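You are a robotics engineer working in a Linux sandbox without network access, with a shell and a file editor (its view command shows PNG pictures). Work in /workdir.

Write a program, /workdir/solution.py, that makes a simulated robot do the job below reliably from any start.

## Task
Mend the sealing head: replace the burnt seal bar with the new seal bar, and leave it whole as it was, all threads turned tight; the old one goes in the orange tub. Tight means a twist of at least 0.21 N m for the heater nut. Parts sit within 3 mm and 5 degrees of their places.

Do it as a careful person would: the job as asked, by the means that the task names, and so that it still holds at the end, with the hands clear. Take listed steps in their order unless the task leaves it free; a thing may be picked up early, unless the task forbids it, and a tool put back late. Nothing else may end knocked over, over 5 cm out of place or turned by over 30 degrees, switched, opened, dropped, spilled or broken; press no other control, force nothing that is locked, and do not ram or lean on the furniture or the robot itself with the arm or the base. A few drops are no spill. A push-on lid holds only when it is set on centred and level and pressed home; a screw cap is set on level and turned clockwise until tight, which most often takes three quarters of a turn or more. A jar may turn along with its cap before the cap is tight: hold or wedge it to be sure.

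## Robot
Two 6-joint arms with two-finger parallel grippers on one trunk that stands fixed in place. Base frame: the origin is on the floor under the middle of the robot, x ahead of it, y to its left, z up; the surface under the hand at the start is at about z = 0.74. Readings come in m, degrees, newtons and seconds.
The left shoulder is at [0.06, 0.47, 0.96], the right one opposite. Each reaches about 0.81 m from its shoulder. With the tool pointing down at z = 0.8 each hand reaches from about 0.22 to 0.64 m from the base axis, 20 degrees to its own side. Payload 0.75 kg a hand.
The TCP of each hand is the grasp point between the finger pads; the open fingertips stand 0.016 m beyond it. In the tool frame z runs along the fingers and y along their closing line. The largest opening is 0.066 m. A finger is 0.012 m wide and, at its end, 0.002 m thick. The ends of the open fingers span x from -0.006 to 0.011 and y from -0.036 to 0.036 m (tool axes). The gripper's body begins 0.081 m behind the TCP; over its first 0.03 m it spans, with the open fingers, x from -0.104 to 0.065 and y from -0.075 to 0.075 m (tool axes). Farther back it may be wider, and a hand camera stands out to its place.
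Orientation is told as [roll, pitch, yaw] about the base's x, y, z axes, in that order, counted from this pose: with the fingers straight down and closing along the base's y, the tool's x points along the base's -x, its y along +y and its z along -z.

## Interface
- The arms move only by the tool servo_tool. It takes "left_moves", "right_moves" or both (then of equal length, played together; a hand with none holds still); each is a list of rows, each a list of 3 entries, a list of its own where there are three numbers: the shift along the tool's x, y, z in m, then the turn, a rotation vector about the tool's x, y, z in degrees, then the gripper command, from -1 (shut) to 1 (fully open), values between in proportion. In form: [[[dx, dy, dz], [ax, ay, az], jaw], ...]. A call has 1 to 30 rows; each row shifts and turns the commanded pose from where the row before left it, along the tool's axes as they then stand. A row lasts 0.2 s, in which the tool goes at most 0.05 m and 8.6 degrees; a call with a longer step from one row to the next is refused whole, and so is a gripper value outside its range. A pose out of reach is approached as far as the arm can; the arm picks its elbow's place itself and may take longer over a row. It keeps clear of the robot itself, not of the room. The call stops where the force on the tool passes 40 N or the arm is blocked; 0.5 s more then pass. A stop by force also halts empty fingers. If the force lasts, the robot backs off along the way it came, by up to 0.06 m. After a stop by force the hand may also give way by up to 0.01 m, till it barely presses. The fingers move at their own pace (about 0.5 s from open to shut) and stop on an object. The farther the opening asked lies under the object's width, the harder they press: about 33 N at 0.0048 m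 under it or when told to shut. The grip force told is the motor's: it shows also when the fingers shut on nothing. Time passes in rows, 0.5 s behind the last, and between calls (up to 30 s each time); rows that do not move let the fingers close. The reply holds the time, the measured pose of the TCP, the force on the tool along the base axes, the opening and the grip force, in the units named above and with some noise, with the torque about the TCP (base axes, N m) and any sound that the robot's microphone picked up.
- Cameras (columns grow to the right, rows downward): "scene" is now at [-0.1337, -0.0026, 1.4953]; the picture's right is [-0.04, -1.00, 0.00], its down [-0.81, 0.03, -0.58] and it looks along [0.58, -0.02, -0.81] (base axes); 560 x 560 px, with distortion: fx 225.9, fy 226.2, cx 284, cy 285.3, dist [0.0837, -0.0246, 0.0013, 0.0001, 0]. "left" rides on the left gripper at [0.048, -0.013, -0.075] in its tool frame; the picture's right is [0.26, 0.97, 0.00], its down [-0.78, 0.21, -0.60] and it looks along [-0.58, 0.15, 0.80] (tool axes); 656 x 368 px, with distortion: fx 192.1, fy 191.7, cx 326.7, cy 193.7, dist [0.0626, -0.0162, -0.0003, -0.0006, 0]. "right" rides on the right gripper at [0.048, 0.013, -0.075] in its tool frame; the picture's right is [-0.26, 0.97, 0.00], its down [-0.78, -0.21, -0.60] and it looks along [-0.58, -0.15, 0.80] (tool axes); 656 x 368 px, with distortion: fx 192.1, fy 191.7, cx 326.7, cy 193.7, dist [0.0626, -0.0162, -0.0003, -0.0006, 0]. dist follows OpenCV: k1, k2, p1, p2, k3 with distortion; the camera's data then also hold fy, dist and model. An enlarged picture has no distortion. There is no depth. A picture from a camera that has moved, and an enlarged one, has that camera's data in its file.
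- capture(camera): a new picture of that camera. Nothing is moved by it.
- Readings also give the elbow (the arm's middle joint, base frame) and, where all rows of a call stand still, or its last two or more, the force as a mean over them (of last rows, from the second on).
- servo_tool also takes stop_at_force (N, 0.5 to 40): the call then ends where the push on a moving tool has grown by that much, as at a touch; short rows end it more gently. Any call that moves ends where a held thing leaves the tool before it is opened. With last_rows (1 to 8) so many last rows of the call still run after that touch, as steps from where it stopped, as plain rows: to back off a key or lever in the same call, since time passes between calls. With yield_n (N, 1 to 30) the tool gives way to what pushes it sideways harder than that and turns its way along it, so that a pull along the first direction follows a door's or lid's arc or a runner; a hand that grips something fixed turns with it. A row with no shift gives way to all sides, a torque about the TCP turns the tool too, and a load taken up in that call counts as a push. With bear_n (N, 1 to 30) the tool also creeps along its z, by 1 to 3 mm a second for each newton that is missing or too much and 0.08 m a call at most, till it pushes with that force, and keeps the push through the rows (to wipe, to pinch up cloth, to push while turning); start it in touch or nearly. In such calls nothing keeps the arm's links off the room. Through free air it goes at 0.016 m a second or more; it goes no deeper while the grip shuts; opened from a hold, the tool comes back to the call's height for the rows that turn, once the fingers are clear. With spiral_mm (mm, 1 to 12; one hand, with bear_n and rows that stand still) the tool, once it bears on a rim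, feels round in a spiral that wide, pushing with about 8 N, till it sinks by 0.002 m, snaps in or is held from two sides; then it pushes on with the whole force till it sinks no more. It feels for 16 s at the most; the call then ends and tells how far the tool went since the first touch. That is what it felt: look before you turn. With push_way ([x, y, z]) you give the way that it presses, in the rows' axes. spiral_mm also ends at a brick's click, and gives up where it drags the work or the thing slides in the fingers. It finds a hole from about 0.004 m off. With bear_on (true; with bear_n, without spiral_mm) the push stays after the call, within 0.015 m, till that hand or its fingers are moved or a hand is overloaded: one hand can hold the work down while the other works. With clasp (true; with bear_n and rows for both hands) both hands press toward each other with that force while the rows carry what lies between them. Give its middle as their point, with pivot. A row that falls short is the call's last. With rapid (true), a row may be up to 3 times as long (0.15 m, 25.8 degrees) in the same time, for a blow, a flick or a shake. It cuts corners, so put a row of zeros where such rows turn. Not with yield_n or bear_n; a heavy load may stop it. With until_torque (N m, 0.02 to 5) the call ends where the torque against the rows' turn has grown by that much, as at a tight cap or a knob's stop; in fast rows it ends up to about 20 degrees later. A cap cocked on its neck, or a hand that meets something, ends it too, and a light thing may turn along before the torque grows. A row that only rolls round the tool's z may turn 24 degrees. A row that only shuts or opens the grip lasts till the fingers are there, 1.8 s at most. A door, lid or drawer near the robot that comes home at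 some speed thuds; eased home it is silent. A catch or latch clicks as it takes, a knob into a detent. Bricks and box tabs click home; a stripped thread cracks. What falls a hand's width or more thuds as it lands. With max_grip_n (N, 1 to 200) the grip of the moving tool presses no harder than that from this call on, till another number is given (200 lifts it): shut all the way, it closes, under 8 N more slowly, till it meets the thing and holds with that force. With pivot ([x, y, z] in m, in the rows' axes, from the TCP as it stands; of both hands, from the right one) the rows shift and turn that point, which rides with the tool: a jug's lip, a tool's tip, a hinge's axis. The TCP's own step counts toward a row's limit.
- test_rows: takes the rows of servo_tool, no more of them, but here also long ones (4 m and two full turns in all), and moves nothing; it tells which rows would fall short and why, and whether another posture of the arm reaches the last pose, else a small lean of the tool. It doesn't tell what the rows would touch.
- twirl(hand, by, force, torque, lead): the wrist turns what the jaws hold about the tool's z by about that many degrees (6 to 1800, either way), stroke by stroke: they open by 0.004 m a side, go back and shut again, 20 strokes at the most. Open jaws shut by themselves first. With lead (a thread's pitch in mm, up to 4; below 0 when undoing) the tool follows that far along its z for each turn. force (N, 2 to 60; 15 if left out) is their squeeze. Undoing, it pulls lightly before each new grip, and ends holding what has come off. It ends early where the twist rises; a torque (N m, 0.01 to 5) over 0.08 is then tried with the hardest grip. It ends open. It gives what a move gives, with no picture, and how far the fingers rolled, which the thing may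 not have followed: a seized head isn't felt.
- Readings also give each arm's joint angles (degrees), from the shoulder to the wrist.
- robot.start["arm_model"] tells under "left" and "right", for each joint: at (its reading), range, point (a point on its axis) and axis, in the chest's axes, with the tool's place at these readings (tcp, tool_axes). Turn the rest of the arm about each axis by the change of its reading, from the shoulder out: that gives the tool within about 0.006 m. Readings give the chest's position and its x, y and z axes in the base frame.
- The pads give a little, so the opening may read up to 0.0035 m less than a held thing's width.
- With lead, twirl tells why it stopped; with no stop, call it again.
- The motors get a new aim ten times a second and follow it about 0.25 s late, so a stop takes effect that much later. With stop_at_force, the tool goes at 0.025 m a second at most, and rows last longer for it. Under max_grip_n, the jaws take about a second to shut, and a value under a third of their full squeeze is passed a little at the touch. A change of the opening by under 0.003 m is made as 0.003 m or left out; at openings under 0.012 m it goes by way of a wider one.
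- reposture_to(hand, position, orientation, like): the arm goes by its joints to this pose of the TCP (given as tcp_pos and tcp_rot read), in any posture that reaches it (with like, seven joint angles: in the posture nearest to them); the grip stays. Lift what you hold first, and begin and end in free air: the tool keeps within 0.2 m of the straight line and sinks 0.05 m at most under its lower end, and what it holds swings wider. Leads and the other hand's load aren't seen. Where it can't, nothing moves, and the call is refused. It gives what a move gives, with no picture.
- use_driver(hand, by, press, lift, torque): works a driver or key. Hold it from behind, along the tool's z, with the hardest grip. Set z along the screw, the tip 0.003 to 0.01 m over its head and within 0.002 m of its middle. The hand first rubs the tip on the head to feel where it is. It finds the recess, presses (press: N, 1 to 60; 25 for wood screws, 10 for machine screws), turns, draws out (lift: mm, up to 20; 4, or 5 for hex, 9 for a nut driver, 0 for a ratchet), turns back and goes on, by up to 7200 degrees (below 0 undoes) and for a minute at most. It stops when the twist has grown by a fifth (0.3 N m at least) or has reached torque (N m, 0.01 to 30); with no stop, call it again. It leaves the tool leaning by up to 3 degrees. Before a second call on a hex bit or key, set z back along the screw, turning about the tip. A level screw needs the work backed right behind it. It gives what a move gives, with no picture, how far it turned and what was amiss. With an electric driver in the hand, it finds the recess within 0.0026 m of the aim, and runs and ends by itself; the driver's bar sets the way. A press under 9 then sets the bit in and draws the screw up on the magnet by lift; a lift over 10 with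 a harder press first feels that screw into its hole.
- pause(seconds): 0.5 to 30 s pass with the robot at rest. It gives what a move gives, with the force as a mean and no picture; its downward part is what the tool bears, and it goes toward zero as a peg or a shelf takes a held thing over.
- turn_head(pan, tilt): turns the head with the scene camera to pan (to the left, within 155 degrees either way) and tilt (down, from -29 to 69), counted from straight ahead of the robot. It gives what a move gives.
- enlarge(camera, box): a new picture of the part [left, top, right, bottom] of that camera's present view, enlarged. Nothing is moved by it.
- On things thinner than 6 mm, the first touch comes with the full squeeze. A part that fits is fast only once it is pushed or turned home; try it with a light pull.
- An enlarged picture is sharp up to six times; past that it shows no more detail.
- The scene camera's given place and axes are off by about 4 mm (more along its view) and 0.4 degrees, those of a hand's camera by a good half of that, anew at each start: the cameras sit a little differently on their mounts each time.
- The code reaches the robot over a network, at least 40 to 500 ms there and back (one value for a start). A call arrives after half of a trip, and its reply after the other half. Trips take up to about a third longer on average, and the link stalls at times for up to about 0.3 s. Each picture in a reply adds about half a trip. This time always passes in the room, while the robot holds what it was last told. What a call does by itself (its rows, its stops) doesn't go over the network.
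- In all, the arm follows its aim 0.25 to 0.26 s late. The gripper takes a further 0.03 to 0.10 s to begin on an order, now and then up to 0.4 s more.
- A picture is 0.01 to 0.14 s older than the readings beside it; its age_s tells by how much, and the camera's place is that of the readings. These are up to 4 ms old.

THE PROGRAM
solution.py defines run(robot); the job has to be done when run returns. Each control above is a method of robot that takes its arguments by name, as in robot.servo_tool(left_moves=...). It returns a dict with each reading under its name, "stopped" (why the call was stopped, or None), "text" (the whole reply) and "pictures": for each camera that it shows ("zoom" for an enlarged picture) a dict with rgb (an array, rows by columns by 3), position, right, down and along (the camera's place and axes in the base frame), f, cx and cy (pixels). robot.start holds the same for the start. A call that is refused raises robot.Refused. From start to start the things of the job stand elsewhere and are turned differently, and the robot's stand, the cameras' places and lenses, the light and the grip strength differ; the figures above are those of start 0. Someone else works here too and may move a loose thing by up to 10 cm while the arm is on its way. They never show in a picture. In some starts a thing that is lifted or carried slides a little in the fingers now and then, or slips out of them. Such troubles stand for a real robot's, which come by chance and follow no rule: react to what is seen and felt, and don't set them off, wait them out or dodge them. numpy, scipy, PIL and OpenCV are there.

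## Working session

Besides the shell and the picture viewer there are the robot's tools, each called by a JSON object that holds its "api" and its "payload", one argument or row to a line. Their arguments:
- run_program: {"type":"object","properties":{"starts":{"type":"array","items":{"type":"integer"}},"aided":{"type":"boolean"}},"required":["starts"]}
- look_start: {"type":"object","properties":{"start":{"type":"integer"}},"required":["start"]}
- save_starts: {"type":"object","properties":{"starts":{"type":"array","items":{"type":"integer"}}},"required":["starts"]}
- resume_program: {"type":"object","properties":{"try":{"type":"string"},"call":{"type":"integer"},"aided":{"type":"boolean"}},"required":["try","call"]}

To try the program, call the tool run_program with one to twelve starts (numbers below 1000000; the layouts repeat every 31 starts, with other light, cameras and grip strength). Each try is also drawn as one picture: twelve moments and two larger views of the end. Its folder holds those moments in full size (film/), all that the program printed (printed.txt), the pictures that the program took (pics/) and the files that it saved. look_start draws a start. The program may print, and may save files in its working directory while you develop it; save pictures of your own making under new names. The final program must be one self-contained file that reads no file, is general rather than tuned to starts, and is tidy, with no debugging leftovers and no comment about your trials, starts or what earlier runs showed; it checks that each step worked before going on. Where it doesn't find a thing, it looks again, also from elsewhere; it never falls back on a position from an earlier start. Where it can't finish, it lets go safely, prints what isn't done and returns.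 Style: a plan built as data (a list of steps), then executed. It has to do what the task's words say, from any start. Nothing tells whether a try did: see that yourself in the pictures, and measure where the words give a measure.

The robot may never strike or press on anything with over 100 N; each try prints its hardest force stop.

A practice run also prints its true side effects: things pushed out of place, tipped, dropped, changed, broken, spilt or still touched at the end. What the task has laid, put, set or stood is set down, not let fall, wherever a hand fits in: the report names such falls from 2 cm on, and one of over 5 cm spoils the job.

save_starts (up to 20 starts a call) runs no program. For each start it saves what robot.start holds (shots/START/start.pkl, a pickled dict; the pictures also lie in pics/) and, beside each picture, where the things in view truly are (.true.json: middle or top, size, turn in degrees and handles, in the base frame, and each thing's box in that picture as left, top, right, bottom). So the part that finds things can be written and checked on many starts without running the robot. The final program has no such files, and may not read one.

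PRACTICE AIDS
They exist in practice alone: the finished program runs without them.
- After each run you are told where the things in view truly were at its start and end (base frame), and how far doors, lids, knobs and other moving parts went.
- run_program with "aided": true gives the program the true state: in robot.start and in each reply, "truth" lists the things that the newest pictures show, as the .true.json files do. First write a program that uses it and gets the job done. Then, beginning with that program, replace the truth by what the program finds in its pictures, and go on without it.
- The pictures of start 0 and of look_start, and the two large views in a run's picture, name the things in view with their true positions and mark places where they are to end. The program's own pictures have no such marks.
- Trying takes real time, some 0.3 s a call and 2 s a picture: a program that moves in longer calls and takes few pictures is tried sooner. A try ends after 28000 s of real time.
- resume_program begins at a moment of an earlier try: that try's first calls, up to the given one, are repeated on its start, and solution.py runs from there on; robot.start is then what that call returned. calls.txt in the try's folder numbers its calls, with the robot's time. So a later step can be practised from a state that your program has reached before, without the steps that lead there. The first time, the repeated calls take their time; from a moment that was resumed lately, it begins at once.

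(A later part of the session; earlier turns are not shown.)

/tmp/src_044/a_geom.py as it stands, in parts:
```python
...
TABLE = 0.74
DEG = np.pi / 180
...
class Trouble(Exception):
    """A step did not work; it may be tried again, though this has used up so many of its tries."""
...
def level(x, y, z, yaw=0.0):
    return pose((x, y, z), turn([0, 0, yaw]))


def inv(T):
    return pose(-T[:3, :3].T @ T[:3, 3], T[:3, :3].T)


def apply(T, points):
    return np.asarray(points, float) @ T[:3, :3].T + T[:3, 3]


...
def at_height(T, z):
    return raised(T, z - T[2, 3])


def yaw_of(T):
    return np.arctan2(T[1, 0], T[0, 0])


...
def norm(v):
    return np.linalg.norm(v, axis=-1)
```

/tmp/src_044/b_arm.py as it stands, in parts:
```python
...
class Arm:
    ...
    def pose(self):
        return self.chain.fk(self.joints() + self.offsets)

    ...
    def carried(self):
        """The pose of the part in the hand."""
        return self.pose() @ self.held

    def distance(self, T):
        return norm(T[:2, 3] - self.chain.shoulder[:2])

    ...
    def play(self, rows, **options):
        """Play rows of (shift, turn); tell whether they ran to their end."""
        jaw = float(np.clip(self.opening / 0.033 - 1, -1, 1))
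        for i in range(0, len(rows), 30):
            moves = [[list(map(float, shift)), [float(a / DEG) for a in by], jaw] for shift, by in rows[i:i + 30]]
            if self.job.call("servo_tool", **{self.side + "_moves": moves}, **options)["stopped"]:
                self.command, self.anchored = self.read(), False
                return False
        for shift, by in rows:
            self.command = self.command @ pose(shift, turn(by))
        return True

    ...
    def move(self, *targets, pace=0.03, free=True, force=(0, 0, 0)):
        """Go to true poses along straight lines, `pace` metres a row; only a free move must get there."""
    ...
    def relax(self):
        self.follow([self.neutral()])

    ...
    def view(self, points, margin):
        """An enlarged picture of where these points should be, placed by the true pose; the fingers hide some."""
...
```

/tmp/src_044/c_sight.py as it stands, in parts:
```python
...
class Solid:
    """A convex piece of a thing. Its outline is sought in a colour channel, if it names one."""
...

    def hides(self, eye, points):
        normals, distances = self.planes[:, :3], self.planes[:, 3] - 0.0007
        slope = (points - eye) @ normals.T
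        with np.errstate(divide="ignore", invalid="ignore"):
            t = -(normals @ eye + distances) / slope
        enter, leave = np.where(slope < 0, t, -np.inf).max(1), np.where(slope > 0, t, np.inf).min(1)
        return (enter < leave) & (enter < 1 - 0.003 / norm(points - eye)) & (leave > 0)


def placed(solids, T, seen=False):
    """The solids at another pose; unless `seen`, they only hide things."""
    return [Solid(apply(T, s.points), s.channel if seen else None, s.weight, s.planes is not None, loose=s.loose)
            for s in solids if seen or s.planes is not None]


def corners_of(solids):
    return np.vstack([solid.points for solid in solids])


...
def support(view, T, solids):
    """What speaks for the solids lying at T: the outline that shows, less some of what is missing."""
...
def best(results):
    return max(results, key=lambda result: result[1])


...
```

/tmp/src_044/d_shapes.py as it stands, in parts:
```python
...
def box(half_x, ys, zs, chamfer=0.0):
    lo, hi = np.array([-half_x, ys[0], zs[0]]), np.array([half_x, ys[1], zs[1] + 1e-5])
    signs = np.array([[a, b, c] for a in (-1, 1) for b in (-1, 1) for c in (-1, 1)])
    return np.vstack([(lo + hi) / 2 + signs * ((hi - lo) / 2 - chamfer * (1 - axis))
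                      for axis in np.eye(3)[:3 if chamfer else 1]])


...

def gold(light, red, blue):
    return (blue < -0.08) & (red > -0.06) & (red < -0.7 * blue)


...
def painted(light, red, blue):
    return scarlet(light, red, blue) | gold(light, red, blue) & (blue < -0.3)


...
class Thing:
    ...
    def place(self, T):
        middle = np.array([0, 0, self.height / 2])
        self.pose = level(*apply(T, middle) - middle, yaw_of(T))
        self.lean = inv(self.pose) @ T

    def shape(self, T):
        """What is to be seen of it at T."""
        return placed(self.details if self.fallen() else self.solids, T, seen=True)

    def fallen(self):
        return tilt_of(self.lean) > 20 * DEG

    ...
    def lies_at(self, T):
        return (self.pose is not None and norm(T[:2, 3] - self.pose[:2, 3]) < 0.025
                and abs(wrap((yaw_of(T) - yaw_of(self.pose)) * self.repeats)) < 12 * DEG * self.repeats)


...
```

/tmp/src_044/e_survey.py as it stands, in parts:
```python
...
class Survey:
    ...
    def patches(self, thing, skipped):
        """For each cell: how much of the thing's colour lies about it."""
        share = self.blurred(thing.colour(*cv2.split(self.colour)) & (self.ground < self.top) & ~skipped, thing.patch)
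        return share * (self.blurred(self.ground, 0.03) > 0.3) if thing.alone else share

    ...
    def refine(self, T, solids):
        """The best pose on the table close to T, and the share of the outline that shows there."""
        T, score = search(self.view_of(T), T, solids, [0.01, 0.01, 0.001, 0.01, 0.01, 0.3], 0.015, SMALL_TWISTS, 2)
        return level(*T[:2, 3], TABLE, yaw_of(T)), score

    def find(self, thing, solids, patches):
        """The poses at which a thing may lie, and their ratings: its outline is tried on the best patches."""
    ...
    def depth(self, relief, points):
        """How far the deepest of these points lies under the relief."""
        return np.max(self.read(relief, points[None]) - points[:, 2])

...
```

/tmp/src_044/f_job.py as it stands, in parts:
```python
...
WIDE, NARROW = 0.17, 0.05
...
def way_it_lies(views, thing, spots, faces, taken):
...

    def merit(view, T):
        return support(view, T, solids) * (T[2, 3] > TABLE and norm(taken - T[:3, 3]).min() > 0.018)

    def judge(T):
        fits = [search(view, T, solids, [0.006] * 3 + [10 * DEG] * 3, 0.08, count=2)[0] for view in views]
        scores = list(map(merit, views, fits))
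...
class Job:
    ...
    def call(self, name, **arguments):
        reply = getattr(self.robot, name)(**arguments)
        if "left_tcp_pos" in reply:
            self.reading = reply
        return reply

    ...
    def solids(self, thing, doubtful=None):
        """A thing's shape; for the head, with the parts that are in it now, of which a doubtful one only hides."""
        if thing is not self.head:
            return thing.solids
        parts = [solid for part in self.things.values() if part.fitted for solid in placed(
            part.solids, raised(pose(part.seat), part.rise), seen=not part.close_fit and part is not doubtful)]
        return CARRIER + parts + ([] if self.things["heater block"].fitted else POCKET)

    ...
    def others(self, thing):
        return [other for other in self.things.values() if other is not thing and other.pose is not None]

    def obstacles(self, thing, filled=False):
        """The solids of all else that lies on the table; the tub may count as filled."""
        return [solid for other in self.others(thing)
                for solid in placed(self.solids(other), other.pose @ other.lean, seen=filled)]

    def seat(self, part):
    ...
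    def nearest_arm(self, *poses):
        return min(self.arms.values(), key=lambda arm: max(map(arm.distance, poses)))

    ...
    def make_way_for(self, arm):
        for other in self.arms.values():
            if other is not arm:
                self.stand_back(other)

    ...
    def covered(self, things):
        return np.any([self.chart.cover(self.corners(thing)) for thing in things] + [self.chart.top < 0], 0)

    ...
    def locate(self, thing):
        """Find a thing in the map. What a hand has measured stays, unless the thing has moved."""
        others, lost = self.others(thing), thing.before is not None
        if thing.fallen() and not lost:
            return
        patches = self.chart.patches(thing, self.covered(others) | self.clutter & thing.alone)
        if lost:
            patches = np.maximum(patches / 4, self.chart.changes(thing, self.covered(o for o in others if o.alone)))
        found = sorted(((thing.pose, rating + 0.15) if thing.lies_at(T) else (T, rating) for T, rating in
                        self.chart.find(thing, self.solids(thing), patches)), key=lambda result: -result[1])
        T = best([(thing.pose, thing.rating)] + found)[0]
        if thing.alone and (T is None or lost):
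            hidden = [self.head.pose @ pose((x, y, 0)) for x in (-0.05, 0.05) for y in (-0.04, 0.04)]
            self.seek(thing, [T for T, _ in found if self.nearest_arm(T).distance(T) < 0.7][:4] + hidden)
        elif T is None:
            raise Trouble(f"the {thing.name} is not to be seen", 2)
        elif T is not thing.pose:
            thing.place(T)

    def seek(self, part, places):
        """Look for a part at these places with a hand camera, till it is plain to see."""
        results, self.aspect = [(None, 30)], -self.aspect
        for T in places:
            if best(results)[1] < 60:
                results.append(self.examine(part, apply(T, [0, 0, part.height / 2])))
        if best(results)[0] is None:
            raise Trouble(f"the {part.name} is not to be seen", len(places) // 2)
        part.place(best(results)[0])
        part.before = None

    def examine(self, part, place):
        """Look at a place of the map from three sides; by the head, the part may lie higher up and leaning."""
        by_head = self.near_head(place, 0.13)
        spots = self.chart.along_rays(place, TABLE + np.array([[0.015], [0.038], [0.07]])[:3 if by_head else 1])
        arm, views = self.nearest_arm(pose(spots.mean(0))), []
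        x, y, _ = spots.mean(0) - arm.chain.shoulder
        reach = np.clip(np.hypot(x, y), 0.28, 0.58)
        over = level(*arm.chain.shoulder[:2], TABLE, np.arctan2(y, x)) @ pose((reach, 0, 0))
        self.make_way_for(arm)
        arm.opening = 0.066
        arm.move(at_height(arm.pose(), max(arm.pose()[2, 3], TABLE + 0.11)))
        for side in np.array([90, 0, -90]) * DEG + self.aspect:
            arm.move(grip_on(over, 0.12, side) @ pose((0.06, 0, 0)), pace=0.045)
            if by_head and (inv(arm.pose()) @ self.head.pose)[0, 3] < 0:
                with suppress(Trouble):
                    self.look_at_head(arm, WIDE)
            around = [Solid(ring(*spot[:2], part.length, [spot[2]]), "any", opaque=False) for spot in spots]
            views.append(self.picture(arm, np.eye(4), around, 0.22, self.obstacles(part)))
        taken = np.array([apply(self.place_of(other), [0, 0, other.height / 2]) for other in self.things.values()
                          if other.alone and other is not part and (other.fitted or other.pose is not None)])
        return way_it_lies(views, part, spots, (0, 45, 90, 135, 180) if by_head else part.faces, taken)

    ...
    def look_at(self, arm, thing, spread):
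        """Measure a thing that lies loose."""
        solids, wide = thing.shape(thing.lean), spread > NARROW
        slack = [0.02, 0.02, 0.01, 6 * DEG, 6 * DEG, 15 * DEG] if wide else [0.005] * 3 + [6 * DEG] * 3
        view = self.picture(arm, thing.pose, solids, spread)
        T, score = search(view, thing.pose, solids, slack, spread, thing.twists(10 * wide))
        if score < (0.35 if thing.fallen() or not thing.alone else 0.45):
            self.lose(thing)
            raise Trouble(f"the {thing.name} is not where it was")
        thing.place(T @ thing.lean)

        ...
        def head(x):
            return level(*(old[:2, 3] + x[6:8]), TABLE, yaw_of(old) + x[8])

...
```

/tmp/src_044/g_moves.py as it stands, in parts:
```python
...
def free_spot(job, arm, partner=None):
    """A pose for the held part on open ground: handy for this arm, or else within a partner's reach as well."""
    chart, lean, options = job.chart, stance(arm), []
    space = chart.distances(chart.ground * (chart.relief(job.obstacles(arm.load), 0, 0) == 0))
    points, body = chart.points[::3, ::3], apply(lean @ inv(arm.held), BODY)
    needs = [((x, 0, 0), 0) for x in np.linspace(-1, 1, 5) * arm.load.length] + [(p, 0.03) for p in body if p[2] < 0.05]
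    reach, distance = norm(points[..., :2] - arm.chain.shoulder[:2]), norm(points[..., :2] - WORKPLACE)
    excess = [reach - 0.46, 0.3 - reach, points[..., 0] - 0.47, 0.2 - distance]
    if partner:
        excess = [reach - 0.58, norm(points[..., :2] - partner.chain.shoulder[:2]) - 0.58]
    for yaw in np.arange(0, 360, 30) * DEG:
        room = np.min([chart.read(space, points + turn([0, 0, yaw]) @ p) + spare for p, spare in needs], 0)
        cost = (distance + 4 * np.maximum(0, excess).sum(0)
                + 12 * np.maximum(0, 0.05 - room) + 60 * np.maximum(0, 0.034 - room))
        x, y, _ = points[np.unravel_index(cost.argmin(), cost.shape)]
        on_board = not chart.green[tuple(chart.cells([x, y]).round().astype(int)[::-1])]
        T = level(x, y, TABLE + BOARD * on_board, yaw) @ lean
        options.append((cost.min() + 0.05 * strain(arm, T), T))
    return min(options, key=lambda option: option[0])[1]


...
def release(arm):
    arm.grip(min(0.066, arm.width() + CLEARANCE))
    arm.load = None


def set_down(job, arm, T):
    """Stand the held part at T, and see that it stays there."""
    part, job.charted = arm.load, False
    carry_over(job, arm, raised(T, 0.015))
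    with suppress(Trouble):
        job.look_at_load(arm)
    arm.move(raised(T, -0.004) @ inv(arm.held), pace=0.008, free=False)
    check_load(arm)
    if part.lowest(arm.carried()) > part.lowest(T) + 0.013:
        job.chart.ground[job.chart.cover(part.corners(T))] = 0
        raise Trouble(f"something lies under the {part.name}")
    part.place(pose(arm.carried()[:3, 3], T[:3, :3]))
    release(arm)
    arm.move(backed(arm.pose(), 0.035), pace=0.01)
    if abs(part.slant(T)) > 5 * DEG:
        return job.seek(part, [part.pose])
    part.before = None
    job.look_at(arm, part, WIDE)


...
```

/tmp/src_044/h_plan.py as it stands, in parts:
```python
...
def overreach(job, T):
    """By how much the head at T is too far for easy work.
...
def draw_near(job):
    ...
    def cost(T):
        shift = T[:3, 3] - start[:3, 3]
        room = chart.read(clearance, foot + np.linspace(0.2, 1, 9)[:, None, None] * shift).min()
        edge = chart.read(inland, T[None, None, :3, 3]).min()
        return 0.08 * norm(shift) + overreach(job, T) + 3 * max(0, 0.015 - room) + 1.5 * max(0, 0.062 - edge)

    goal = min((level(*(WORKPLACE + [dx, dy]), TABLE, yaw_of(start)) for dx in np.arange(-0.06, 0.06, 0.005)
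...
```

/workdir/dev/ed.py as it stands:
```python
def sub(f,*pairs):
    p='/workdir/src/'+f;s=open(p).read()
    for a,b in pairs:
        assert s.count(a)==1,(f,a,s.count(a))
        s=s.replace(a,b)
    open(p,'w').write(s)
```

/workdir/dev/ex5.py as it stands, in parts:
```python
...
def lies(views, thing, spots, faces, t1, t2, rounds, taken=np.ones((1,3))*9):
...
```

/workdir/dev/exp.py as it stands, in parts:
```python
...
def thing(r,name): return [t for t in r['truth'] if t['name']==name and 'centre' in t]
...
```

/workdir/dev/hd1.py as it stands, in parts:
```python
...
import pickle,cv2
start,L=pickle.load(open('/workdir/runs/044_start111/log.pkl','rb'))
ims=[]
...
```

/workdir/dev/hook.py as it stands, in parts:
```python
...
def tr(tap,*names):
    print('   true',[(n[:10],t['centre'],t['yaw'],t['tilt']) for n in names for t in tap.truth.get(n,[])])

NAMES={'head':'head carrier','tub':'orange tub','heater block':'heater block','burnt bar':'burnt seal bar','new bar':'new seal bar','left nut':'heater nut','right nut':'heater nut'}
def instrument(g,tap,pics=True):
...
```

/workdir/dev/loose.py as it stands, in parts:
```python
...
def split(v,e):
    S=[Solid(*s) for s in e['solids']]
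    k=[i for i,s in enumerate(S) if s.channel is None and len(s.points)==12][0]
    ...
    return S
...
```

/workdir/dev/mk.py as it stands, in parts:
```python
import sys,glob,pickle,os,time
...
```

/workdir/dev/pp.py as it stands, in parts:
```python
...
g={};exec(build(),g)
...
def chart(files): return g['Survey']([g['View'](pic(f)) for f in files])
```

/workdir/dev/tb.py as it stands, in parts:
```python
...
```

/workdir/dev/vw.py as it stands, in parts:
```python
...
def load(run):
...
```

```bash
cd /workdir/dev; python3 tb.py 044_start113 9 22 head | cut -c1-200; python3 tb.py 044_start113 104 137 nut | cut -c1-200; python3 tb.py 044_start113 341 366 block head| cut -c1-220; ls ../runs/045*; ls ../runs | tail -5
```

```text
 9 locate new bar [(1.16, [348, 304]), (0.31, [648, 440])] [348. 304. 740.] || [332, 98, 778] y-113 t0
draw the head between the arms 
 [step 2 call 9 t 6.5] 
 10 l mv [335. 96. 893.] e [-1.2 1.2 1.1 0.1 -0. 0.1] F [-5. 8. -1.] w 0.0389 
 11 see head 0.81 [-1. -9.6 -0. ] [-1.1 -0.1 1.8] 
 12 l mv [334. 94. 841.] e [-0.7 -0.5 -0.5 0.3 0. 0.2] F [ 0. -2. 2.] w 0.0389 
 13 see head 0.76 [ 0.2 -0.1 0.2] [-0.1 -0.1 -0. ] 
 14 l mv [334. 95. 825.] e [-0.2 -0.5 -1.3 0.1 0.1 -0.3] F [ 1. -2. 3.] w 0.0389 
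 14 l st [334. 95. 825.] e [-0.2 -0.5 -1.3 0.1 0.1 -0.3] F [ 1. -2. 3.] w 0.0389 
 15 l mv [334. 95. 805.] e [-0.1 -0.2 -0.3 -0.1 0.2 -0.2] F [ 1. -1. 3.] w 0.0389 
 15 l st [334. 95. 805.] e [-0.1 -0.2 -0.3 -0.1 0.2 -0.2] F [ 1. -1. 3.] w 0.0389 
 17 l mv! [304. 21. 804.] e [-1.9 -3.7 0.3 -0.3 -0.1 -0.4] F [ -3. 20. -14.] w 0.0296 || [302, 26, 778] y-113 t0
 20 l mv [304. 22. 855.] e [ 0. -0. 1.3 0.1 0.1 -0. ] F [-0. -0. -4.] w 0.0394 
 21 see head 0.78 [-1.7 -0.4 -0.3] [0. 0. 0.1] 
undo the left nut 
 [step 3 call 21 t 40.2] 
 22 l mv [324. 72. 894.] e [-1.2 -0.1 -0.1 0.1 0. -0.2] F [ 5. -8. -1.] w 0.0394 
 104 l mv [319. 81. 850.] e [-0.6 0.8 -1.6 0.1 0.1 0. ] F [ 0. 0. -6.] w 0.0381 || [318, 80, 816] y-94 t0 [281, -21, 809] y-110 t0
take off the left nut 
 [step 4 call 104 t 159.1] 
 105 l mv [319. 82. 870.] e [-0.3 0.6 -0.3 0. -0. 0. ] F [ 0. -0. -5.] w 0.0381 
 106 l mv [277. 441. 949.] e [-3.3 0.7 -0.5 -0.1 -0.4 0. ] F [ 6. -1. -0.] w 0.0381 
 110 l mv [321. 81. 895.] e [ 1. 0.6 -2.1 0.2 0.1 0.1] F [-5. 8. -1.] w 0.0381 
 111 see head 0.77 [ 5.5 -1.6 1. ] [-0.5 -0.3 -0.1] 
 112 l mv [321. 76. 857.] e [ 0.8 -0.1 0.1 0.1 0.2 0.1] F [ 1. -1. 3.] w 0.0381 
 113 see head 0.80 [-0.5 0. 0. ] [-0.1 0.1 -0. ] 
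 114 l mv [321. 74. 847.] e [-0.2 -1.7 -1.1 0.1 -0.1 -0.3] F [ 2. -1. 3.] w 0.0381 
 114 l st [321. 74. 847.] e [-0.2 -1.7 -1.1 0.1 -0.1 -0.3] F [ 2. -1. 3.] w 0.0381 
 115 l mv [320. 75. 826.] e [-0.6 -0.8 -1.5 -0.1 -0.1 -0.2] F [ 1. -2. 3.] w 0.0381 
 117 l st [321. 76. 827.] e [ 0. 0.7 -0.4 0.4 0.3 0.1] F [-5. 7. -0.] w 0.0381 
 119 l mv! [321. 76. 840.] e [ 0. 0.5 -3.2 0.4 0.2 0. ] F [-0. 0. -5.] w 0.0282 || [317, 81, 830] y-94 t0 [281, -21, 809] y-110 t0
 120 l mv [321. 77. 846.] e [-0.6 0.7 -3. 0.3 0.2 0. ] F [ 0. 1. -5.] w 0.0282 || [316, 82, 836] y-94 t0 [281, -21, 809] y-110 t0
 121 load 0.74 [ 0.2 -1.5 0. ] [-0. 0.3 -0. ] 
 held [-0.5 -1.5 19.6] tilt 0.1 
 stop 122 stopped in row 11 (left hand): the held thing left the tool; the commanded pose is now the measured one 
 122 l mv [308. 124. 830.] e [ 17.2 -65. 49.3 0.6 0.9 -28.6] F [-0. -0. -0.] w 0.0 || [412, 136, 755] y155 t90 [281, -21, 809] y-110 t0
 trouble: the left arm was stopped on its way 
 125 l mv [310. 120. 882.] e [ 1.1 -3.5 11.6 -0.8 -0.5 -0. ] F [-1. 0. -4.] w 0.01 || [538, 78, 755] y-25 t90 [281, -21, 809] y-110 t0
 126 anchor left True 
 127 l mv [280. 438. 953.] e [ 0.1 -1.9 3.5 -0. 0. -0.8] F [ 7. -1. -0.] w 0.01 
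 131 l mv [278. 439. 953.] e [-1.9 1.3 -0.7 0.1 0.2 0.3] F [-1. 0. -2.] w 0.0656 
 132 l mv [464. 76. 862.] e [-3.2 2. 2.1 -0.3 0.1 -0.2] F [-10. 9. -1.] w 0.0656 
 134 l mv [480. 160. 860.] e [0.6 1.5 0.2 0.3 0.5 0.3] F [10. -8. -2.] w 0.0656 
 136 l mv [563. 146. 862.] e [-0.4 -0.1 2. -1.6 -2.8 0.1] F [-14. 9. -0.] w 0.0656 
 137 examine left nut [563. 77. 749.] support 102 at [540. 77. 755.] roll 91 yaw 155 30s || true [([538, 78, 755], -25.0, 90) 
 137 locate left nut [(0.73, [563, 77]), (0.69, [352, 81]), (0.53, [348, 82])] [540. 77. 746.] 
undo the right nut 
 [step 5 call 137 t 220.4] 
 341 seat new bar rise 0.0 0.70 [-0.1 0.1 1.1] [0.2 0.2 0.1] || [300, 29, 778] y-109 t0 [475, -346, 753] y-149 t0
set the heater block back 
 [step 10 call 341 t 563.8] 
 342 l mv [308. 18. 886.] e [ 1.9 -2. 16.1 -2.2 -1. -0. ] F [ 0. 0. -4.] w 0.0335 
 343 anchor left True 
 344 l mv [277. 440. 950.] e [-3. -0.4 0.1 -0.1 -0.5 -0.1] F [ 6. -0. -0.] w 0.0335 
 347 locate heater block [(1.06, [480, -356]), (1.04, [479, -356])] [ 471. -353. 743.] 
 348 r mv [ 469. -353. 845.] e [-1.7 0.5 -3.3 -0.2 0.5 -0. ] F [-7. -2. -0.] w 0.0474 
 349 see heater block 0.64 [-0.8 -0. -2.3] [0.9 0.8 0.3] 
 350 r mv [ 469. -351. 790.] e [-2.6 1.1 -1.4 -0.1 0.5 0.3] F [2. 1. 3.] w 0.0474 
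 351 see heater block 0.61 [-0.1 0.3 -0.4] [-0.2 0.3 0. ] 
 352 r mv [ 469. -353. 780.] e [-2. -0.4 -1.4 -0.1 0.5 0.2] F [-0. 1. 3.] w 0.0474 
 353 r st [ 471. -354. 780.] e [-0.4 -1.3 -2.1 -0.1 0.2 0. ] F [-3. -1. 3.] w 0.0474 
 354 r mv [ 471. -351. 760.] e [-0.4 1.7 -0.7 0. 0. 0.1] F [ 1. -0. 2.] w 0.0474 
 355 r st [ 471. -353. 760.] e [-0.1 -0.2 -1.1 0. 0. 0.1] F [3. 1. 3.] w 0.0474 
 357 r mv [ 472. -353. 778.] e [ 0.5 -0. -3. -0.2 0.5 0.2] F [ 0. 0. -7.] w 0.0296 || [300, 29, 778] y-109 t0 [476, -346, 771] y-149 t0
 358 load 0.67 [ 0.4 1.3 -0.6] [-0. -0.4 -0. ] 
 held [ 0.1 1.3 19.3] tilt 0.5 
 361 r mv [231. 34. 794.] e [ 7.8 -18.3 -60. 0.2 0.4 -1.9] F [ -3. -11. -0.] w 0.0296 || [300, 29, 778] y-109 t0 [227, 35, 785] y-110 t1
 trouble: the right arm was stopped on its way 
 364 r mv [270. 73. 775.] e [-91.4 504.3 -4.8 2.9 0.9 86.5] F [-26. -14. 8.] w 0.0298 || [313, 28, 778] y-117 t0 [265, 78, 766] y-120 t2
 trouble: the right arm was stopped on its way 
 365 r mv [282. 86. 775.] e [ 12.2 12.6 -38.6 -0.4 -0.2 -1.5] F [-22. -11. 5.] w 0.0296 || [317, 28, 778] y-120 t0 [277, 90, 766] y-123 t2
 trouble: the right arm was stopped on its way 
 366 r mv [288. 87. 776.] e [ 5.7 0.9 -56.7 0.8 -0.1 -0.1] F [-22. -11. 6.] w 0.0296 || [320, 28, 778] y-122 t0 [282, 91, 766] y-123 t3
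 trouble: the right arm was stopped on its way 
body.pkl
calls.txt
film
film.png
pics
printed.txt
solution.py
044_start118
044_start119
044_start120
045_start117
ex_042_start8.pkl
```

```bash
cd /workdir/dev; cat ../runs/045_start117/solution.py | tail -40; python3 - <<'E'
import pickle
B=pickle.load(open('/workdir/runs/045_start117/body.pkl','rb'))
print(type(B),len(B));
it=list(B.items()) if isinstance(B,dict) else B
for x in it[:3]: print(str(x)[:300])
E
```

```text
import sys;sys.path.insert(0,'/workdir/dev')
from hook import *
exec(build())
import re,pickle
def run(robot):
    job=Job(robot);out=[]
    for arm in job.arms.values(): job.stand_back(arm)
    arm=job.arms['right'];first=True
    for y in(-0.05,-0.25):
      for z in(0.76,0.79,0.83,0.86,0.9,0.95):
        for yaw in range(-180,180,30):
          for lean in((0,) if y<-.1 or z>.77 else (0,20,35)):
            T=pose((0.30,y,z),turn([0,lean*DEG,0])@turn([0,0,yaw*DEG])@DOWN)
            M=pose((0.36,y*.5-.15,0.9),turn([0,0,yaw*DEG])@DOWN)
            rows=[];A=arm.command
            for B in(M,T):
                s=inv(A)@B;rows.append([s[:3,3].tolist(),(rotvec(s)/DEG).tolist(),1]);A=B
            d=(T[:3,:3].T@[-0.007,0,0]).tolist()
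            rows+=[[d,[0,0,0],1]]*28
            try: r=robot.test_rows(right_moves=rows)
            except robot.Refused as e: print('ref',e);continue
            if first: print(r['text']);first=False
            out.append((y,z,yaw,lean,r['text']))
    pickle.dump(out,open('body.pkl','wb'))
    for i,a in enumerate([(0.3,-0.2,0.12,0),(0.3,-0.2,0.12,180)]):
        arm.move(grip_on(level(a[0],a[1],TABLE),a[2],a[3]*DEG*.9));robot.capture(camera='right')
<class 'list'> 168
(-0.05, 0.76, -180, 0, 'right hand would fall short: row 1, 2, 3, 4, 5, 6, 7, 8, 9, 10, 11, 12, 13, 14, 15, 16, 17, 18, 19, 20, 21, 22, 23, 24, 25, 26, 27, 28, 29, 30 (row 1: joint 6 at its end (1 is at the shoulder); short by 0.068 m and 43.0 degrees; no clear posture reaches the last pose from her
(-0.05, 0.76, -180, 20, 'right hand would fall short: row 1, 2, 3, 4, 5, 6, 7, 8, 9, 10, 11, 12, 13, 14, 15, 16, 17, 18, 19, 20, 21, 22, 23, 24, 25, 26, 27, 28, 29, 30 (row 1: joint 6 at its end (1 is at the shoulder); short by 0.068 m and 43.0 degrees; no clear posture reaches the last pose from he
(-0.05, 0.76, -180, 35, 'right hand would fall short: row 1, 2, 3, 4, 5, 6, 7, 8, 9, 10, 11, 12, 13, 14, 15, 16, 17, 18, 19, 20, 21, 22, 23, 24, 25, 26, 27, 28, 29, 30 (row 1: joint 6 at its end (1 is at the shoulder); short by 0.068 m and 43.0 degrees; no clear posture reaches the last pose from he
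```

```bash
cd /workdir/dev; grep -n "step\|trouble\|examine\|locate .* nut" ../runs/044_start117/trace.txt | cut -c1-210 | head -50; python3 - <<'E'
from PIL import Image
im=Image.open('/workdir/start0/pics/000_scene.png');print(im.size)
E
```

```text
2: [step 0 call 0 t 0.0]
8: [step 1 call 6 t 6.7]
13: [step 2 call 9 t 6.7]
26: [step 3 call 26 t 43.1]
82: [step 4 call 107 t 162.6]
106: [step 5 call 131 t 204.5]
162: [step 6 call 212 t 323.0]
181:  trouble: the right arm was stopped on its way
194:  248 examine right nut [352. -23. 749.] support 26 at [310. -56. 792.] roll 173 yaw 13 65s || true [([320, 210, 757], -21.0, 0), ([192, -93, 749], -85.0, 180)]
202:  258 examine right nut [334. -58. 749.] support 11 at [310. -18. 793.] roll 97 yaw -118 165s || true [([320, 210, 757], -21.0, 0), ([192, -93, 749], -85.0, 180)]
210:  268 examine right nut [327. -59. 749.] support 19 at [318. -25. 763.] roll -47 yaw -125 91s || true [([320, 210, 757], -21.0, 0), ([192, -93, 749], -85.0, 180)]
219:  279 examine right nut [309.  57. 749.] support 21 at [329.  27. 760.] roll 130 yaw -113 88s || true [([320, 210, 757], -21.0, 0), ([192, -93, 749], -85.0, 180)]
227:  289 examine right nut [384.  28. 749.] support 18 at [358. -16. 773.] roll 57 yaw 69 104s || true [([320, 210, 757], -21.0, 0), ([192, -93, 749], -85.0, 180)]
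236:  300 examine right nut [272. -36. 749.] support 20 at [312. -40. 778.] roll 50 yaw 66 76s || true [([320, 210, 757], -21.0, 0), ([192, -93, 749], -85.0, 180)]
244:  310 examine right nut [347. -65. 749.] support 8 at [342. -27. 801.] roll 54 yaw -111 82s || true [([320, 210, 757], -21.0, 0), ([192, -93, 749], -85.0, 180)]
245:  310 locate right nut [(0.75, [352, -23]), (0.67, [334, -58]), (0.46, [327, -59])] None
246:  trouble: the right nut is not to be seen
257:  324 examine right nut [334. -58. 749.] support 10 at [319. -49. 779.] roll 56 yaw -111 56s || true [([320, 210, 757], -21.0, 0), ([192, -93, 749], -85.0, 180)]
265:  334 examine right nut [352. -23. 749.] support 13 at [314. -12. 798.] roll -119 yaw 69 74s || true [([320, 210, 757], -21.0, 0), ([192, -93, 749], -85.0, 180)]
270:  341 examine right nut [ 416. -535.  749.] support 0 at [ 369. -547.  739.] roll 45 yaw 40 42s || true [([320, 210, 757], -21.0, 0), ([192, -93, 749], -85.0, 180)]
278:  352 examine right nut [334. -58. 749.] support 8 at [327. -33. 780.] roll 57 yaw -111 54s || true [([320, 210, 757], -21.0, 0), ([192, -93, 749], -85.0, 180)]
287:  363 examine right nut [314.  56. 749.] support 8 at [286.  20. 790.] roll -79 yaw -110 72s || true [([320, 210, 757], -21.0, 0), ([192, -93, 749], -85.0, 180)]
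295:  373 examine right nut [388.  26. 749.] support 14 at [322.  29. 789.] roll 95 yaw -113 65s || true [([320, 210, 757], -21.0, 0), ([192, -93, 749], -85.0, 180)]
305:  385 examine right nut [277. -37. 749.] support 9 at [295. -24. 776.] roll -96 yaw 68 72s || true [([320, 210, 757], -21.0, 0), ([192, -93, 749], -85.0, 180)]
313:  395 examine right nut [351. -67. 749.] support 11 at [332. -42. 783.] roll 86 yaw -111 65s || true [([320, 210, 757], -21.0, 0), ([192, -93, 749], -85.0, 180)]
314:  395 locate right nut [(0.69, [334, -58]), (0.69, [352, -23]), (0.53, [416, -535])] None
315:  trouble: the right nut is not to be seen
327:  410 examine right nut [352. -23. 749.] support 42 at [307. -55. 793.] roll 179 yaw 1 47s || true [([320, 210, 757], -21.0, 0), ([192, -93, 749], -85.0, 180)]
335:  420 examine right nut [334. -58. 749.] support 14 at [309. -17. 794.] roll 97 yaw -117 62s || true [([320, 210, 757], -21.0, 0), ([192, -93, 749], -85.0, 180)]
343:  430 examine right nut [334. -58. 749.] support 11 at [310. -18. 793.] roll 97 yaw -114 65s || true [([320, 210, 757], -21.0, 0), ([192, -93, 749], -85.0, 180)]
348:  437 examine right nut [ 434. -547.  749.] support 0 at [ 382. -535.  736.] roll 0 yaw 10 42s || true [([320, 210, 757], -21.0, 0), ([192, -93, 749], -85.0, 180)]
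357:  448 examine right nut [312.  57. 749.] support 17 at [338.  30. 767.] roll -128 yaw 56 56s || true [([320, 210, 757], -21.0, 0), ([192, -93, 749], -85.0, 180)]
365:  458 examine right nut [386.  27. 749.] support 18 at [345.  50. 792.] roll -177 yaw -1 65s || true [([320, 210, 757], -21.0, 0), ([192, -93, 749], -85.0, 180)]
375:  470 examine right nut [275. -36. 749.] support 25 at [283. -14. 765.] roll 54 yaw 66 72s || true [([320, 210, 757], -21.0, 0), ([192, -93, 749], -85.0, 180)]
383:  480 examine right nut [349. -66. 749.] support 9 at [325. -38. 783.] roll 40 yaw -99 62s || true [([320, 210, 757], -21.0, 0), ([192, -93, 749], -85.0, 180)]
384:  480 locate right nut [(0.77, [352, -23]), (0.7, [334, -58]), (0.54, [334, -58])] [307. -55. 784.]
385:  480 locate right nut [(0.77, [352, -23]), (0.7, [334, -58]), (0.54, [334, -58])] [307. -55. 784.]
388:  trouble: the right nut is not where it was
399:  496 examine right nut [333. -59. 749.] support 9 at [328. -32. 779.] roll 58 yaw -111 48s || true [([320, 210, 757], -21.0, 0), ([192, -93, 749], -85.0, 180)]
407:  506 examine right nut [307. -55. 793.] support 8 at [327. -35. 779.] roll 57 yaw -111 63s || true [([320, 210, 757], -21.0, 0), ([192, -93, 749], -85.0, 180)]
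415:  516 examine right nut [333. -59. 749.] support 7 at [327. -33. 780.] roll 57 yaw -111 71s || true [([320, 210, 757], -21.0, 0), ([192, -93, 749], -85.0, 180)]
423:  526 examine right nut [352. -23. 749.] support 0 at [318. -21. 745.] roll 0 yaw 10 70s || true [([320, 210, 757], -21.0, 0), ([192, -93, 749], -85.0, 180)]
433:  538 examine right nut [314.  56. 749.] support 14 at [346.  45. 782.] roll 133 yaw -116 72s || true [([320, 210, 757], -21.0, 0), ([192, -93, 749], -85.0, 180)]
441:  548 examine right nut [388.  26. 749.] support 14 at [322.  28. 789.] roll 94 yaw -111 68s || true [([320, 210, 757], -21.0, 0), ([192, -93, 749], -85.0, 180)]
451:  560 examine right nut [277. -37. 749.] support 20 at [311. -48. 786.] roll -131 yaw 70 79s || true [([320, 210, 757], -21.0, 0), ([192, -93, 749], -85.0, 180)]
459:  570 examine right nut [352. -67. 749.] support 12 at [335. -24. 785.] roll 53 yaw -111 68s || true [([320, 210, 757], -21.0, 0), ([192, -93, 749], -85.0, 180)]
460:  570 locate right nut [(0.75, [333, -59]), (0.62, [333, -59]), (0.55, [304, -49])] [307. -55. 784.]
461:  trouble: the right nut is not to be seen
(560, 560)
```

View /workdir/start0/pics/000_scene.png

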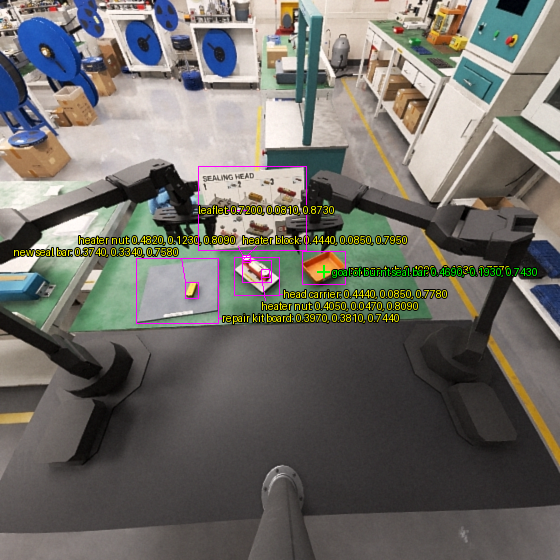

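```bash
cd /workdir/dev; cp -r ../src /tmp/src_046pre; cat > e1.py <<'E'
from ed import sub
sub('b_arm.py',
('''            if self.job.call("servo_tool", **{self.side + "_moves": moves}, **options)["stopped"]:
''','''            reply = self.job.call("servo_tool", **{self.side + "_moves": moves}, **options)
            if reply["stopped"] or "out of reach" in reply["text"]:
'''))
sub('c_sight.py',
('''    def hides(self, eye, points):
''','''    def depth(self, points):
        """How deep inside it the deepest of these points lies."""
        return -(points @ self.planes[:, :3].T + self.planes[:, 3]).max(1).min()

    def hides(self, eye, points):
'''))
sub('d_shapes.py',
('''

def gold(light''','''DECK = Solid(box(0.18, (-0.7, 0.7), (0.7, 0.845)))       # of the robot, in the base frame


def gold(light'''),
('gold(light, red, blue) & (blue < -0.3)','gold(light, red, blue) & (blue < -0.2)'))
sub('f_job.py',
('''    def merit(view, T):
        return support(view, T, solids) * (T[2, 3] > TABLE and norm(taken - T[:3, 3]).min() > 0.018)
''','''    def merit(view, T):
        core = apply(inv(view.pose) @ T, 0.6 * corners_of(solids))
        buried = T[2, 3] < TABLE or max(screen.depth(core) for screen in view.screens) > 0.002
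        return 0 if buried or norm(taken - T[:3, 3]).min() < 0.018 else support(view, T, solids)
'''),
('''        """The solids of all else that lies on the table; the tub may count as filled."""
        return [solid for other in self.others(thing)
                for solid in placed(self.solids(other), other.pose @ other.lean, seen=filled)]
''','''        """The solids of the deck and of all else that lies on the table; the tub may count as filled."""
        return [DECK] + [solid for other in self.others(thing)
                         for solid in placed(self.solids(other), other.pose @ other.lean, seen=filled)]
'''),
('''        found = sorted(((thing.pose, rating + 0.15) if thing.lies_at(T) else (T, rating) for T, rating in
                        self.chart.find(thing, self.solids(thing), patches)), key=lambda result: -result[1])
        T = best([(thing.pose, thing.rating)] + found)[0]
        if thing.alone and (T is None or lost):
            hidden = [self.head.pose @ pose((x, y, 0)) for x in (-0.05, 0.05) for y in (-0.04, 0.04)]
            self.seek(thing, [T for T, _ in found if self.nearest_arm(T).distance(T) < 0.7][:4] + hidden)
''','''        elif thing.pose is not None:
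            patches *= norm(self.chart.points - thing.pose[:3, 3]) < 0.15 + thing.length
        found = self.chart.find(thing, self.solids(thing), patches)
        if not thing.alone and thing.pose is not None:
            found.append(self.chart.refine(thing.pose, self.solids(thing)))
        found = sorted(((thing.pose, rating + 0.15) if thing.lies_at(T) else (T, rating) for T, rating in found),
                       key=lambda result: -result[1])
        T = best([(thing.pose, thing.rating)] + found)[0]
        if thing.alone and (T is None or lost):
            self.seek(thing, [T for T, _ in found if self.nearest_arm(T).distance(T) < 0.7][:4] + self.blind_spots())
'''),
('''    def seek(self, part, places):
        """Look for a part at these places with a hand camera, till it is plain to see."""
        results, self.aspect = [(None, 30)], -self.aspect
        for T in places:
            if best(results)[1] < 60:
                results.append(self.examine(part, apply(T, [0, 0, part.height / 2])))
        if best(results)[0] is None:
            raise Trouble(f"the {part.name} is not to be seen", len(places) // 2)
''','''    def blind_spots(self):
        """Where the map may fail to show a part: on or behind the head, and behind the robot's deck."""
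        return ([self.head.pose @ pose((x, y, 0)) for x in (-0.05, 0.05) for y in (-0.04, 0.04)]
                + [level(0.205, y, TABLE) for y in sorted(np.linspace(-0.32, 0.32, 9), key=abs)])

    def seek(self, part, places):
        """Look for a part at these places with a hand camera, till it is plain enough to see."""
        results, self.aspect = [(None, 30)], -self.aspect
        for k, T in enumerate(places):
            if best(results)[1] < max(40, 60 - 2 * k):
                results.append(self.examine(part, apply(T, [0, 0, part.height / 2])))
        if best(results)[0] is None:
            raise Trouble(f"the {part.name} is not to be seen", len(places) // 4)
'''),
('''        self.make_way_for(arm)
        arm.opening = 0.066
        arm.move(at_height(arm.pose(), max(arm.pose()[2, 3], TABLE + 0.11)))
        for side in np.array([90, 0, -90]) * DEG + self.aspect:
''','''        sides = np.array([90, 0, -90]) * DEG + self.aspect
        if place[0] < 0.27:       # the deck is in the way on one side
            sides = sides / 2 + np.pi - yaw_of(over)
        self.make_way_for(arm)
        arm.opening = 0.066
        arm.move(at_height(arm.pose(), max(arm.pose()[2, 3], TABLE + 0.11)))
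        for side in sides:
'''),
('''        solids, wide = thing.shape(thing.lean), spread > NARROW
''','''        solids, wide = placed(thing.details or thing.solids, thing.lean, seen=True), spread > NARROW
'''),
('''        if score < (0.35 if thing.fallen() or not thing.alone else 0.45):
''','''        if score < (0.45 if thing.thread and not thing.fallen() else 0.35):
'''))
sub('g_moves.py',
('''    part.place(pose(arm.carried()[:3, 3], T[:3, :3]))
    release(arm)
''','''    part.place(pose(arm.carried()[:3, 3], T[:3, :3]))
    arm.relax()
    release(arm)
'''),
('''    excess = [reach - 0.46, 0.3 - reach, points[..., 0] - 0.47, 0.2 - distance]
''','''    excess = [reach - 0.46, 0.3 - reach, points[..., 0] - 0.47, 0.3 - points[..., 0], 0.2 - distance]
'''))
sub('h_plan.py',
('''        return 0.08 * norm(shift) + overreach(job, T) + 3 * max(0, 0.015 - room) + 1.5 * max(0, 0.062 - edge)
''','''        lacks = np.maximum(0, [0.015 - room, 0.062 - edge, 0.335 - T[0, 3]])
        return 0.08 * norm(shift) + overreach(job, T) + lacks @ [3, 1.5, 0.3]
'''))
E
python3 e1.py; cat tubds.py; cat ex6.py; cat rex.py
```

```text
import pickle,glob,numpy as np
D=[];seen=set()
for d in sorted(glob.glob('/workdir/runs/0[2-4]*'),reverse=True):
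    st=d.split('start')[-1]
    if st in seen: continue
    try: start,L=pickle.load(open(d+'/log.pkl','rb'))
    except Exception as e: continue
    tr={t['name']:t for t in start.get('truth',[]) if 'centre' in t}
    sc=[(i,r) for i,(n,k,r) in enumerate(L) if n=='enlarge' and k['camera']=='scene' and not isinstance(r,str) and 'pictures' in r]
    if len(sc)<3 or sc[2][0]-sc[0][0]!=2: continue
    for _,r in sc[:3]: tr.update({t['name']:t for t in r.get('truth',[]) if 'centre' in t})
    if 'orange tub' not in tr: continue
    seen.add(st);D.append(dict(run=d[14:],pics=[r['pictures']['zoom'] for _,r in sc[:3]],truth=tr))
    print(d[14:],tr['orange tub'])
pickle.dump(D,open('tubds.pkl','wb'));print(len(D))
from ds import *
import ex2,ex3,multiprocessing as mp
TH=make_things()
def one(i):
    s=DS[i];th=TH[s['name']];V=ex2.views(s);sp,near=ex3.spots(s);t0=time.time()
    T,e=way_it_lies(V,th,np.array(sp),(0,45,90,135,180) if near else th.faces,np.ones((1,3))*9);c=np.array(s['t']['centre'])+s['views'][1]['delta']
    return '%d %s %d z%.0f %s t%.0f d%.0f e%.0f %.0fs'%(i,s['name'],s['t']['tilt'],(c[2]-.74)*1000,'ok' if abs(tilt_of(T)/DEG-s['t']['tilt'])<15 else 'XXX',tilt_of(T)/DEG,norm(apply(T,[0,0,th.height/2])-c)*1000,e,time.time()-t0)
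if __name__=='__main__':
    with mp.Pool(2) as P:
        for r in P.imap(one,([int(a) for a in sys.argv[1:]] or [i for i in range(len(DS)) if i not in (5,14,25)])): print(r,flush=True)
"""replay a run offline with its own build and dump the arguments of way_it_lies: rex.py RUN BUILD"""
import sys;sys.path.insert(0,'/workdir/dev')
from hook import *
run=sys.argv[1];exec(open(sys.argv[2]).read().replace('def run(robot)','def run0(robot)'))
tap=Tap(None,run,10**6);tap.cap=10**6;wl=way_it_lies;out=[]
def way_it_lies(views,thing,spots,faces):
    r=wl(views,thing,spots,faces)
    out.append(dict(views=[dict(rgb=v.rgb,pose=v.pose,f=v.f,centre=v.centre,screens=[s.points for s in v.screens]) for v in views],name=thing.name,spots=spots,faces=faces,r=r,truth=dict(tap.truth),call=len(tap.log),run=run))
    pickle.dump(out,open('/workdir/runs/ex_%s.pkl'%run,'wb'));print(len(tap.log),r[1],flush=True);return r
run0(tap)
```

```bash
cd /workdir/dev; cat > ex8.py <<'E'
from pp import *
import pickle,multiprocessing as mp,time
from hook import NAMES
TH=g['make_things']()
def cases():
    for f in sorted(glob.glob('/workdir/runs/04[0-9]*/ex.pkl')):
        for e in pickle.load(open(f,'rb')):
            if 'taken' in e and e['r'][1]>28: yield f.split('/')[-2],e
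def mk(v):
    w=g['View'].__new__(g['View']);w.rgb=v['rgb'];w.size=np.array(w.rgb.shape[1::-1]);w.pose=v['pose'];w.f=v['f'];w.centre=v['centre'];w.dist=None;w.channels={};w.screens=[g['Solid'](p) for p in v['screens']];return w
def one(a):
    run,e=a;th=TH[e['name']];T,s=g['way_it_lies']([mk(v) for v in e['views']],th,e['spots'],e['faces'],e['taken'])
    c=g['apply'](T,[0,0,th.height/2]);tr=min(e['truth'][NAMES[e['name']]],key=lambda t:np.linalg.norm(c-t['centre']))
    return '%s %d %s old %.0f new %.0f moved %.0f d %.0f tilt %.0f true %.0f z %.0f'%(run,e['call'],e['name'],e['r'][1],s,1000*np.linalg.norm((T-e['r'][0])[:3,3]),1000*np.linalg.norm(c-tr['centre']),g['tilt_of'](T)*57.3,tr['tilt'],1000*tr['centre'][2])
if __name__=='__main__':
    C=list(cases());print(len(C),flush=True)
    with mp.Pool(2) as P:
        for r in P.imap(one,C): print(r,flush=True)
E
OMP_NUM_THREADS=1 timeout 570 python3 ex8.py
```

```text
17
044_start101 286 new bar old 278 new 278 moved 0 d 3 tilt 2 true 0 z 758
044_start112 315 new bar old 288 new 288 moved 0 d 8 tilt 1 true 0 z 758
044_start113 137 left nut old 102 new 102 moved 0 d 2 tilt 91 true 90 z 755
044_start114 267 heater block old 167 new 167 moved 0 d 6 tilt 2 true 0 z 753
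044_start114 369 heater block old 169 new 169 moved 0 d 8 tilt 1 true 0 z 753
044_start114 383 heater block old 171 new 171 moved 0 d 6 tilt 2 true 0 z 753
044_start116 294 burnt bar old 152 new 152 moved 0 d 7 tilt 3 true 0 z 772
044_start117 410 right nut old 42 new 15 moved 51 d 154 tilt 46 true 180 z 749
044_start118 16 new bar old 208 new 208 moved 0 d 5 tilt 13 true 15 z 757
044_start118 363 heater block old 192 new 192 moved 0 d 3 tilt 1 true 0 z 753
044_start118 377 heater block old 200 new 200 moved 0 d 2 tilt 1 true 0 z 753
044_start118 393 heater block old 181 new 181 moved 0 d 3 tilt 1 true 0 z 753
044_start118 407 heater block old 197 new 197 moved 0 d 2 tilt 1 true 0 z 753
044_start118 421 heater block old 194 new 194 moved 0 d 3 tilt 1 true 0 z 753
044_start118 435 heater block old 197 new 197 moved 0 d 3 tilt 3 true 0 z 753
044_start118 507 right nut old 257 new 257 moved 0 d 3 tilt 1 true 0 z 749
044_start119 302 new bar old 192 new 192 moved 0 d 3 tilt 1 true 0 z 750
```

```bash
cd /workdir/dev; cat > hd2.py <<'E'
from pp import *
import pickle,multiprocessing as mp
D=pickle.load(open('tubds.pkl','rb'))
def job_of(pics):
    j=g['Job'].__new__(g['Job']);j.things=g['make_things']();j.head,j.tub=j.things['head'],j.things['tub'];j.clutter=False
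    j.chart=g['Survey']([g['View'](p) for p in pics]);return j
def one(d):
    j=job_of(d['pics']);out=d['run']
    f=sorted(j.chart.find(j.head,j.solids(j.head),j.chart.patches(j.head,j.covered([]))),key=lambda r:-r[1])
    j.locate(j.head);t=d['truth']['head carrier']
    return out+' d %.0f yaw %.0f '%(1000*np.linalg.norm(j.head.pose[:2,3]-t['centre'][:2]),(g['yaw_of'](j.head.pose)*57.3-t['yaw']+180)%360-180)+' '.join('%.2f'%s for T,s in f if np.linalg.norm(T[:2,3]-t['centre'][:2])<.02)+' | '+' '.join('%.2f'%s for T,s in f if np.linalg.norm(T[:2,3]-t['centre'][:2])>=.02)
if __name__=='__main__':
    start,L=pickle.load(open('/workdir/runs/044_start111/log.pkl','rb'))
    j=job_of([L[k-1][2]['pictures']['zoom'] for k in (264,265,266)])
    for n in('heater block','left nut','right nut'): j.things[n].fitted=False
    f=j.chart.find(j.head,j.solids(j.head),j.chart.patches(j.head,j.covered([])));print([(T[:2,3].round(3),round(s,2)) for T,s in f]);T=g['best'](f)[0];print(j.chart.refine(T,j.solids(j.head))[1])
    with mp.Pool(2) as P:
        for r in P.imap(one,D): print(r,flush=True)
E
OMP_NUM_THREADS=1 timeout 570 python3 hd2.py
```

```text
[(array([ 0.22, -0.17]), np.float32(0.57)), (array([ 0.38, -0.3 ]), np.float32(0.57)), (array([ 0.27, -0.21]), np.float32(0.5)), (array([ 0.65, -0.12]), np.float32(0.49)), (array([ 0.38, -0.3 ]), np.float32(0.46)), (array([ 0.75, -0.19]), np.float32(0.57))]
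0.3703581549979134
042_start8 d 6 yaw 0 1.09 0.98 | 0.62 0.59 0.56 0.42
042_start55 d 5 yaw 0 1.15 0.92 | 0.67 0.54 0.45 0.43
042_start49 d 4 yaw -0 1.18 0.97 | 0.64 0.38 0.29 0.27
042_start45 d 8 yaw -0 1.11 0.92 | 0.59 0.52 0.51 0.44
042_start3 d 5 yaw 0 1.04 1.00 | 0.62 0.52 0.51 0.50
042_start29 d 7 yaw -0 0.93 0.90 | 0.60 0.58 0.37
042_start27 d 6 yaw 0 1.13 0.90 | 0.66 0.66 0.30
042_start25 d 4 yaw 0 1.18 1.06 | 0.51 0.29 0.28
042_start17 d 10 yaw 1 1.03 1.00 | 0.63 0.51 0.45 0.19
042_start13 d 14 yaw -1 1.07 0.85 | 0.52 0.38 0.35 0.32
041_start54 d 9 yaw -0 1.08 0.92 | 0.68 0.48 0.21
041_start46 d 7 yaw 0 1.15 0.96 | 0.61 0.61 0.46 0.43
041_start39 d 7 yaw 0 1.14 1.01 | 0.56 0.46 0.41 0.34
041_start38 d 8 yaw -0 0.98 0.83 | 0.58 0.39 0.30
041_start36 d 8 yaw -0 1.14 0.94 | 0.56 0.55 0.46 0.44
040_start4 d 9 yaw 0 1.14 0.91 | 0.62 0.53 0.42 0.37
040_start24 d 3 yaw -0 1.11 0.87 | 0.51 0.50 0.42 0.38
040_start23 d 13 yaw 0 1.12 | 0.59 0.46 0.39
040_start21 d 4 yaw -1 1.08 1.05 | 0.66 0.51 0.43 0.42
040_start20 d 7 yaw 0 1.09 0.85 | 0.62 0.57 0.55 0.45
040_start18 d 5 yaw -0 1.13 0.89 | 0.51 0.43 0.31 0.28
040_start15 d 2 yaw -0 1.08 0.88 | 0.59 0.50 0.39 0.21
040_start14 d 7 yaw 0 1.10 0.87 | 0.64 0.56 0.55 0.41
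038_start10 d 15 yaw 1 0.93 0.89 | 0.49 0.42 0.38 0.27
036_start28 d 6 yaw -0 1.14 0.94 | 0.53 0.48 0.47 0.45
036_start2 d 12 yaw -0 0.98 0.93 | 0.61 0.54 0.44
034_start16 d 306 yaw 32 0.48 | 0.65 0.56 0.47 0.44 0.38
030_start1 d 4 yaw -0 1.05 0.96 | 0.54 0.52 0.43 0.29
029_start6 d 4 yaw 0 1.15 | 0.62 0.51 0.50 0.39 0.32
029_start30 d 8 yaw 0 1.10 | 0.56 0.54 0.51 0.44 0.34
029_start26 d 0 yaw 1 1.06 | 0.61 0.51 0.49 0.38
029_start22 d 10 yaw -0 1.16 0.96 | 0.57 0.50 0.49 0.45
029_start19 d 4 yaw -0 1.07 | 0.58 0.48 0.47 0.40 0.32
029_start12 d 13 yaw 0 1.18 1.07 | 0.60 0.47 0.36 0.26
029_start11 d 3 yaw 0 1.09 0.83 | 0.49 0.35 0.26 0.26
027_start0 d 11 yaw -0 1.01 0.91 | 0.49 0.43 0.35 0.25
```

```bash
cd /workdir; python3 dev/mk.py
```

```text
(no output)
```

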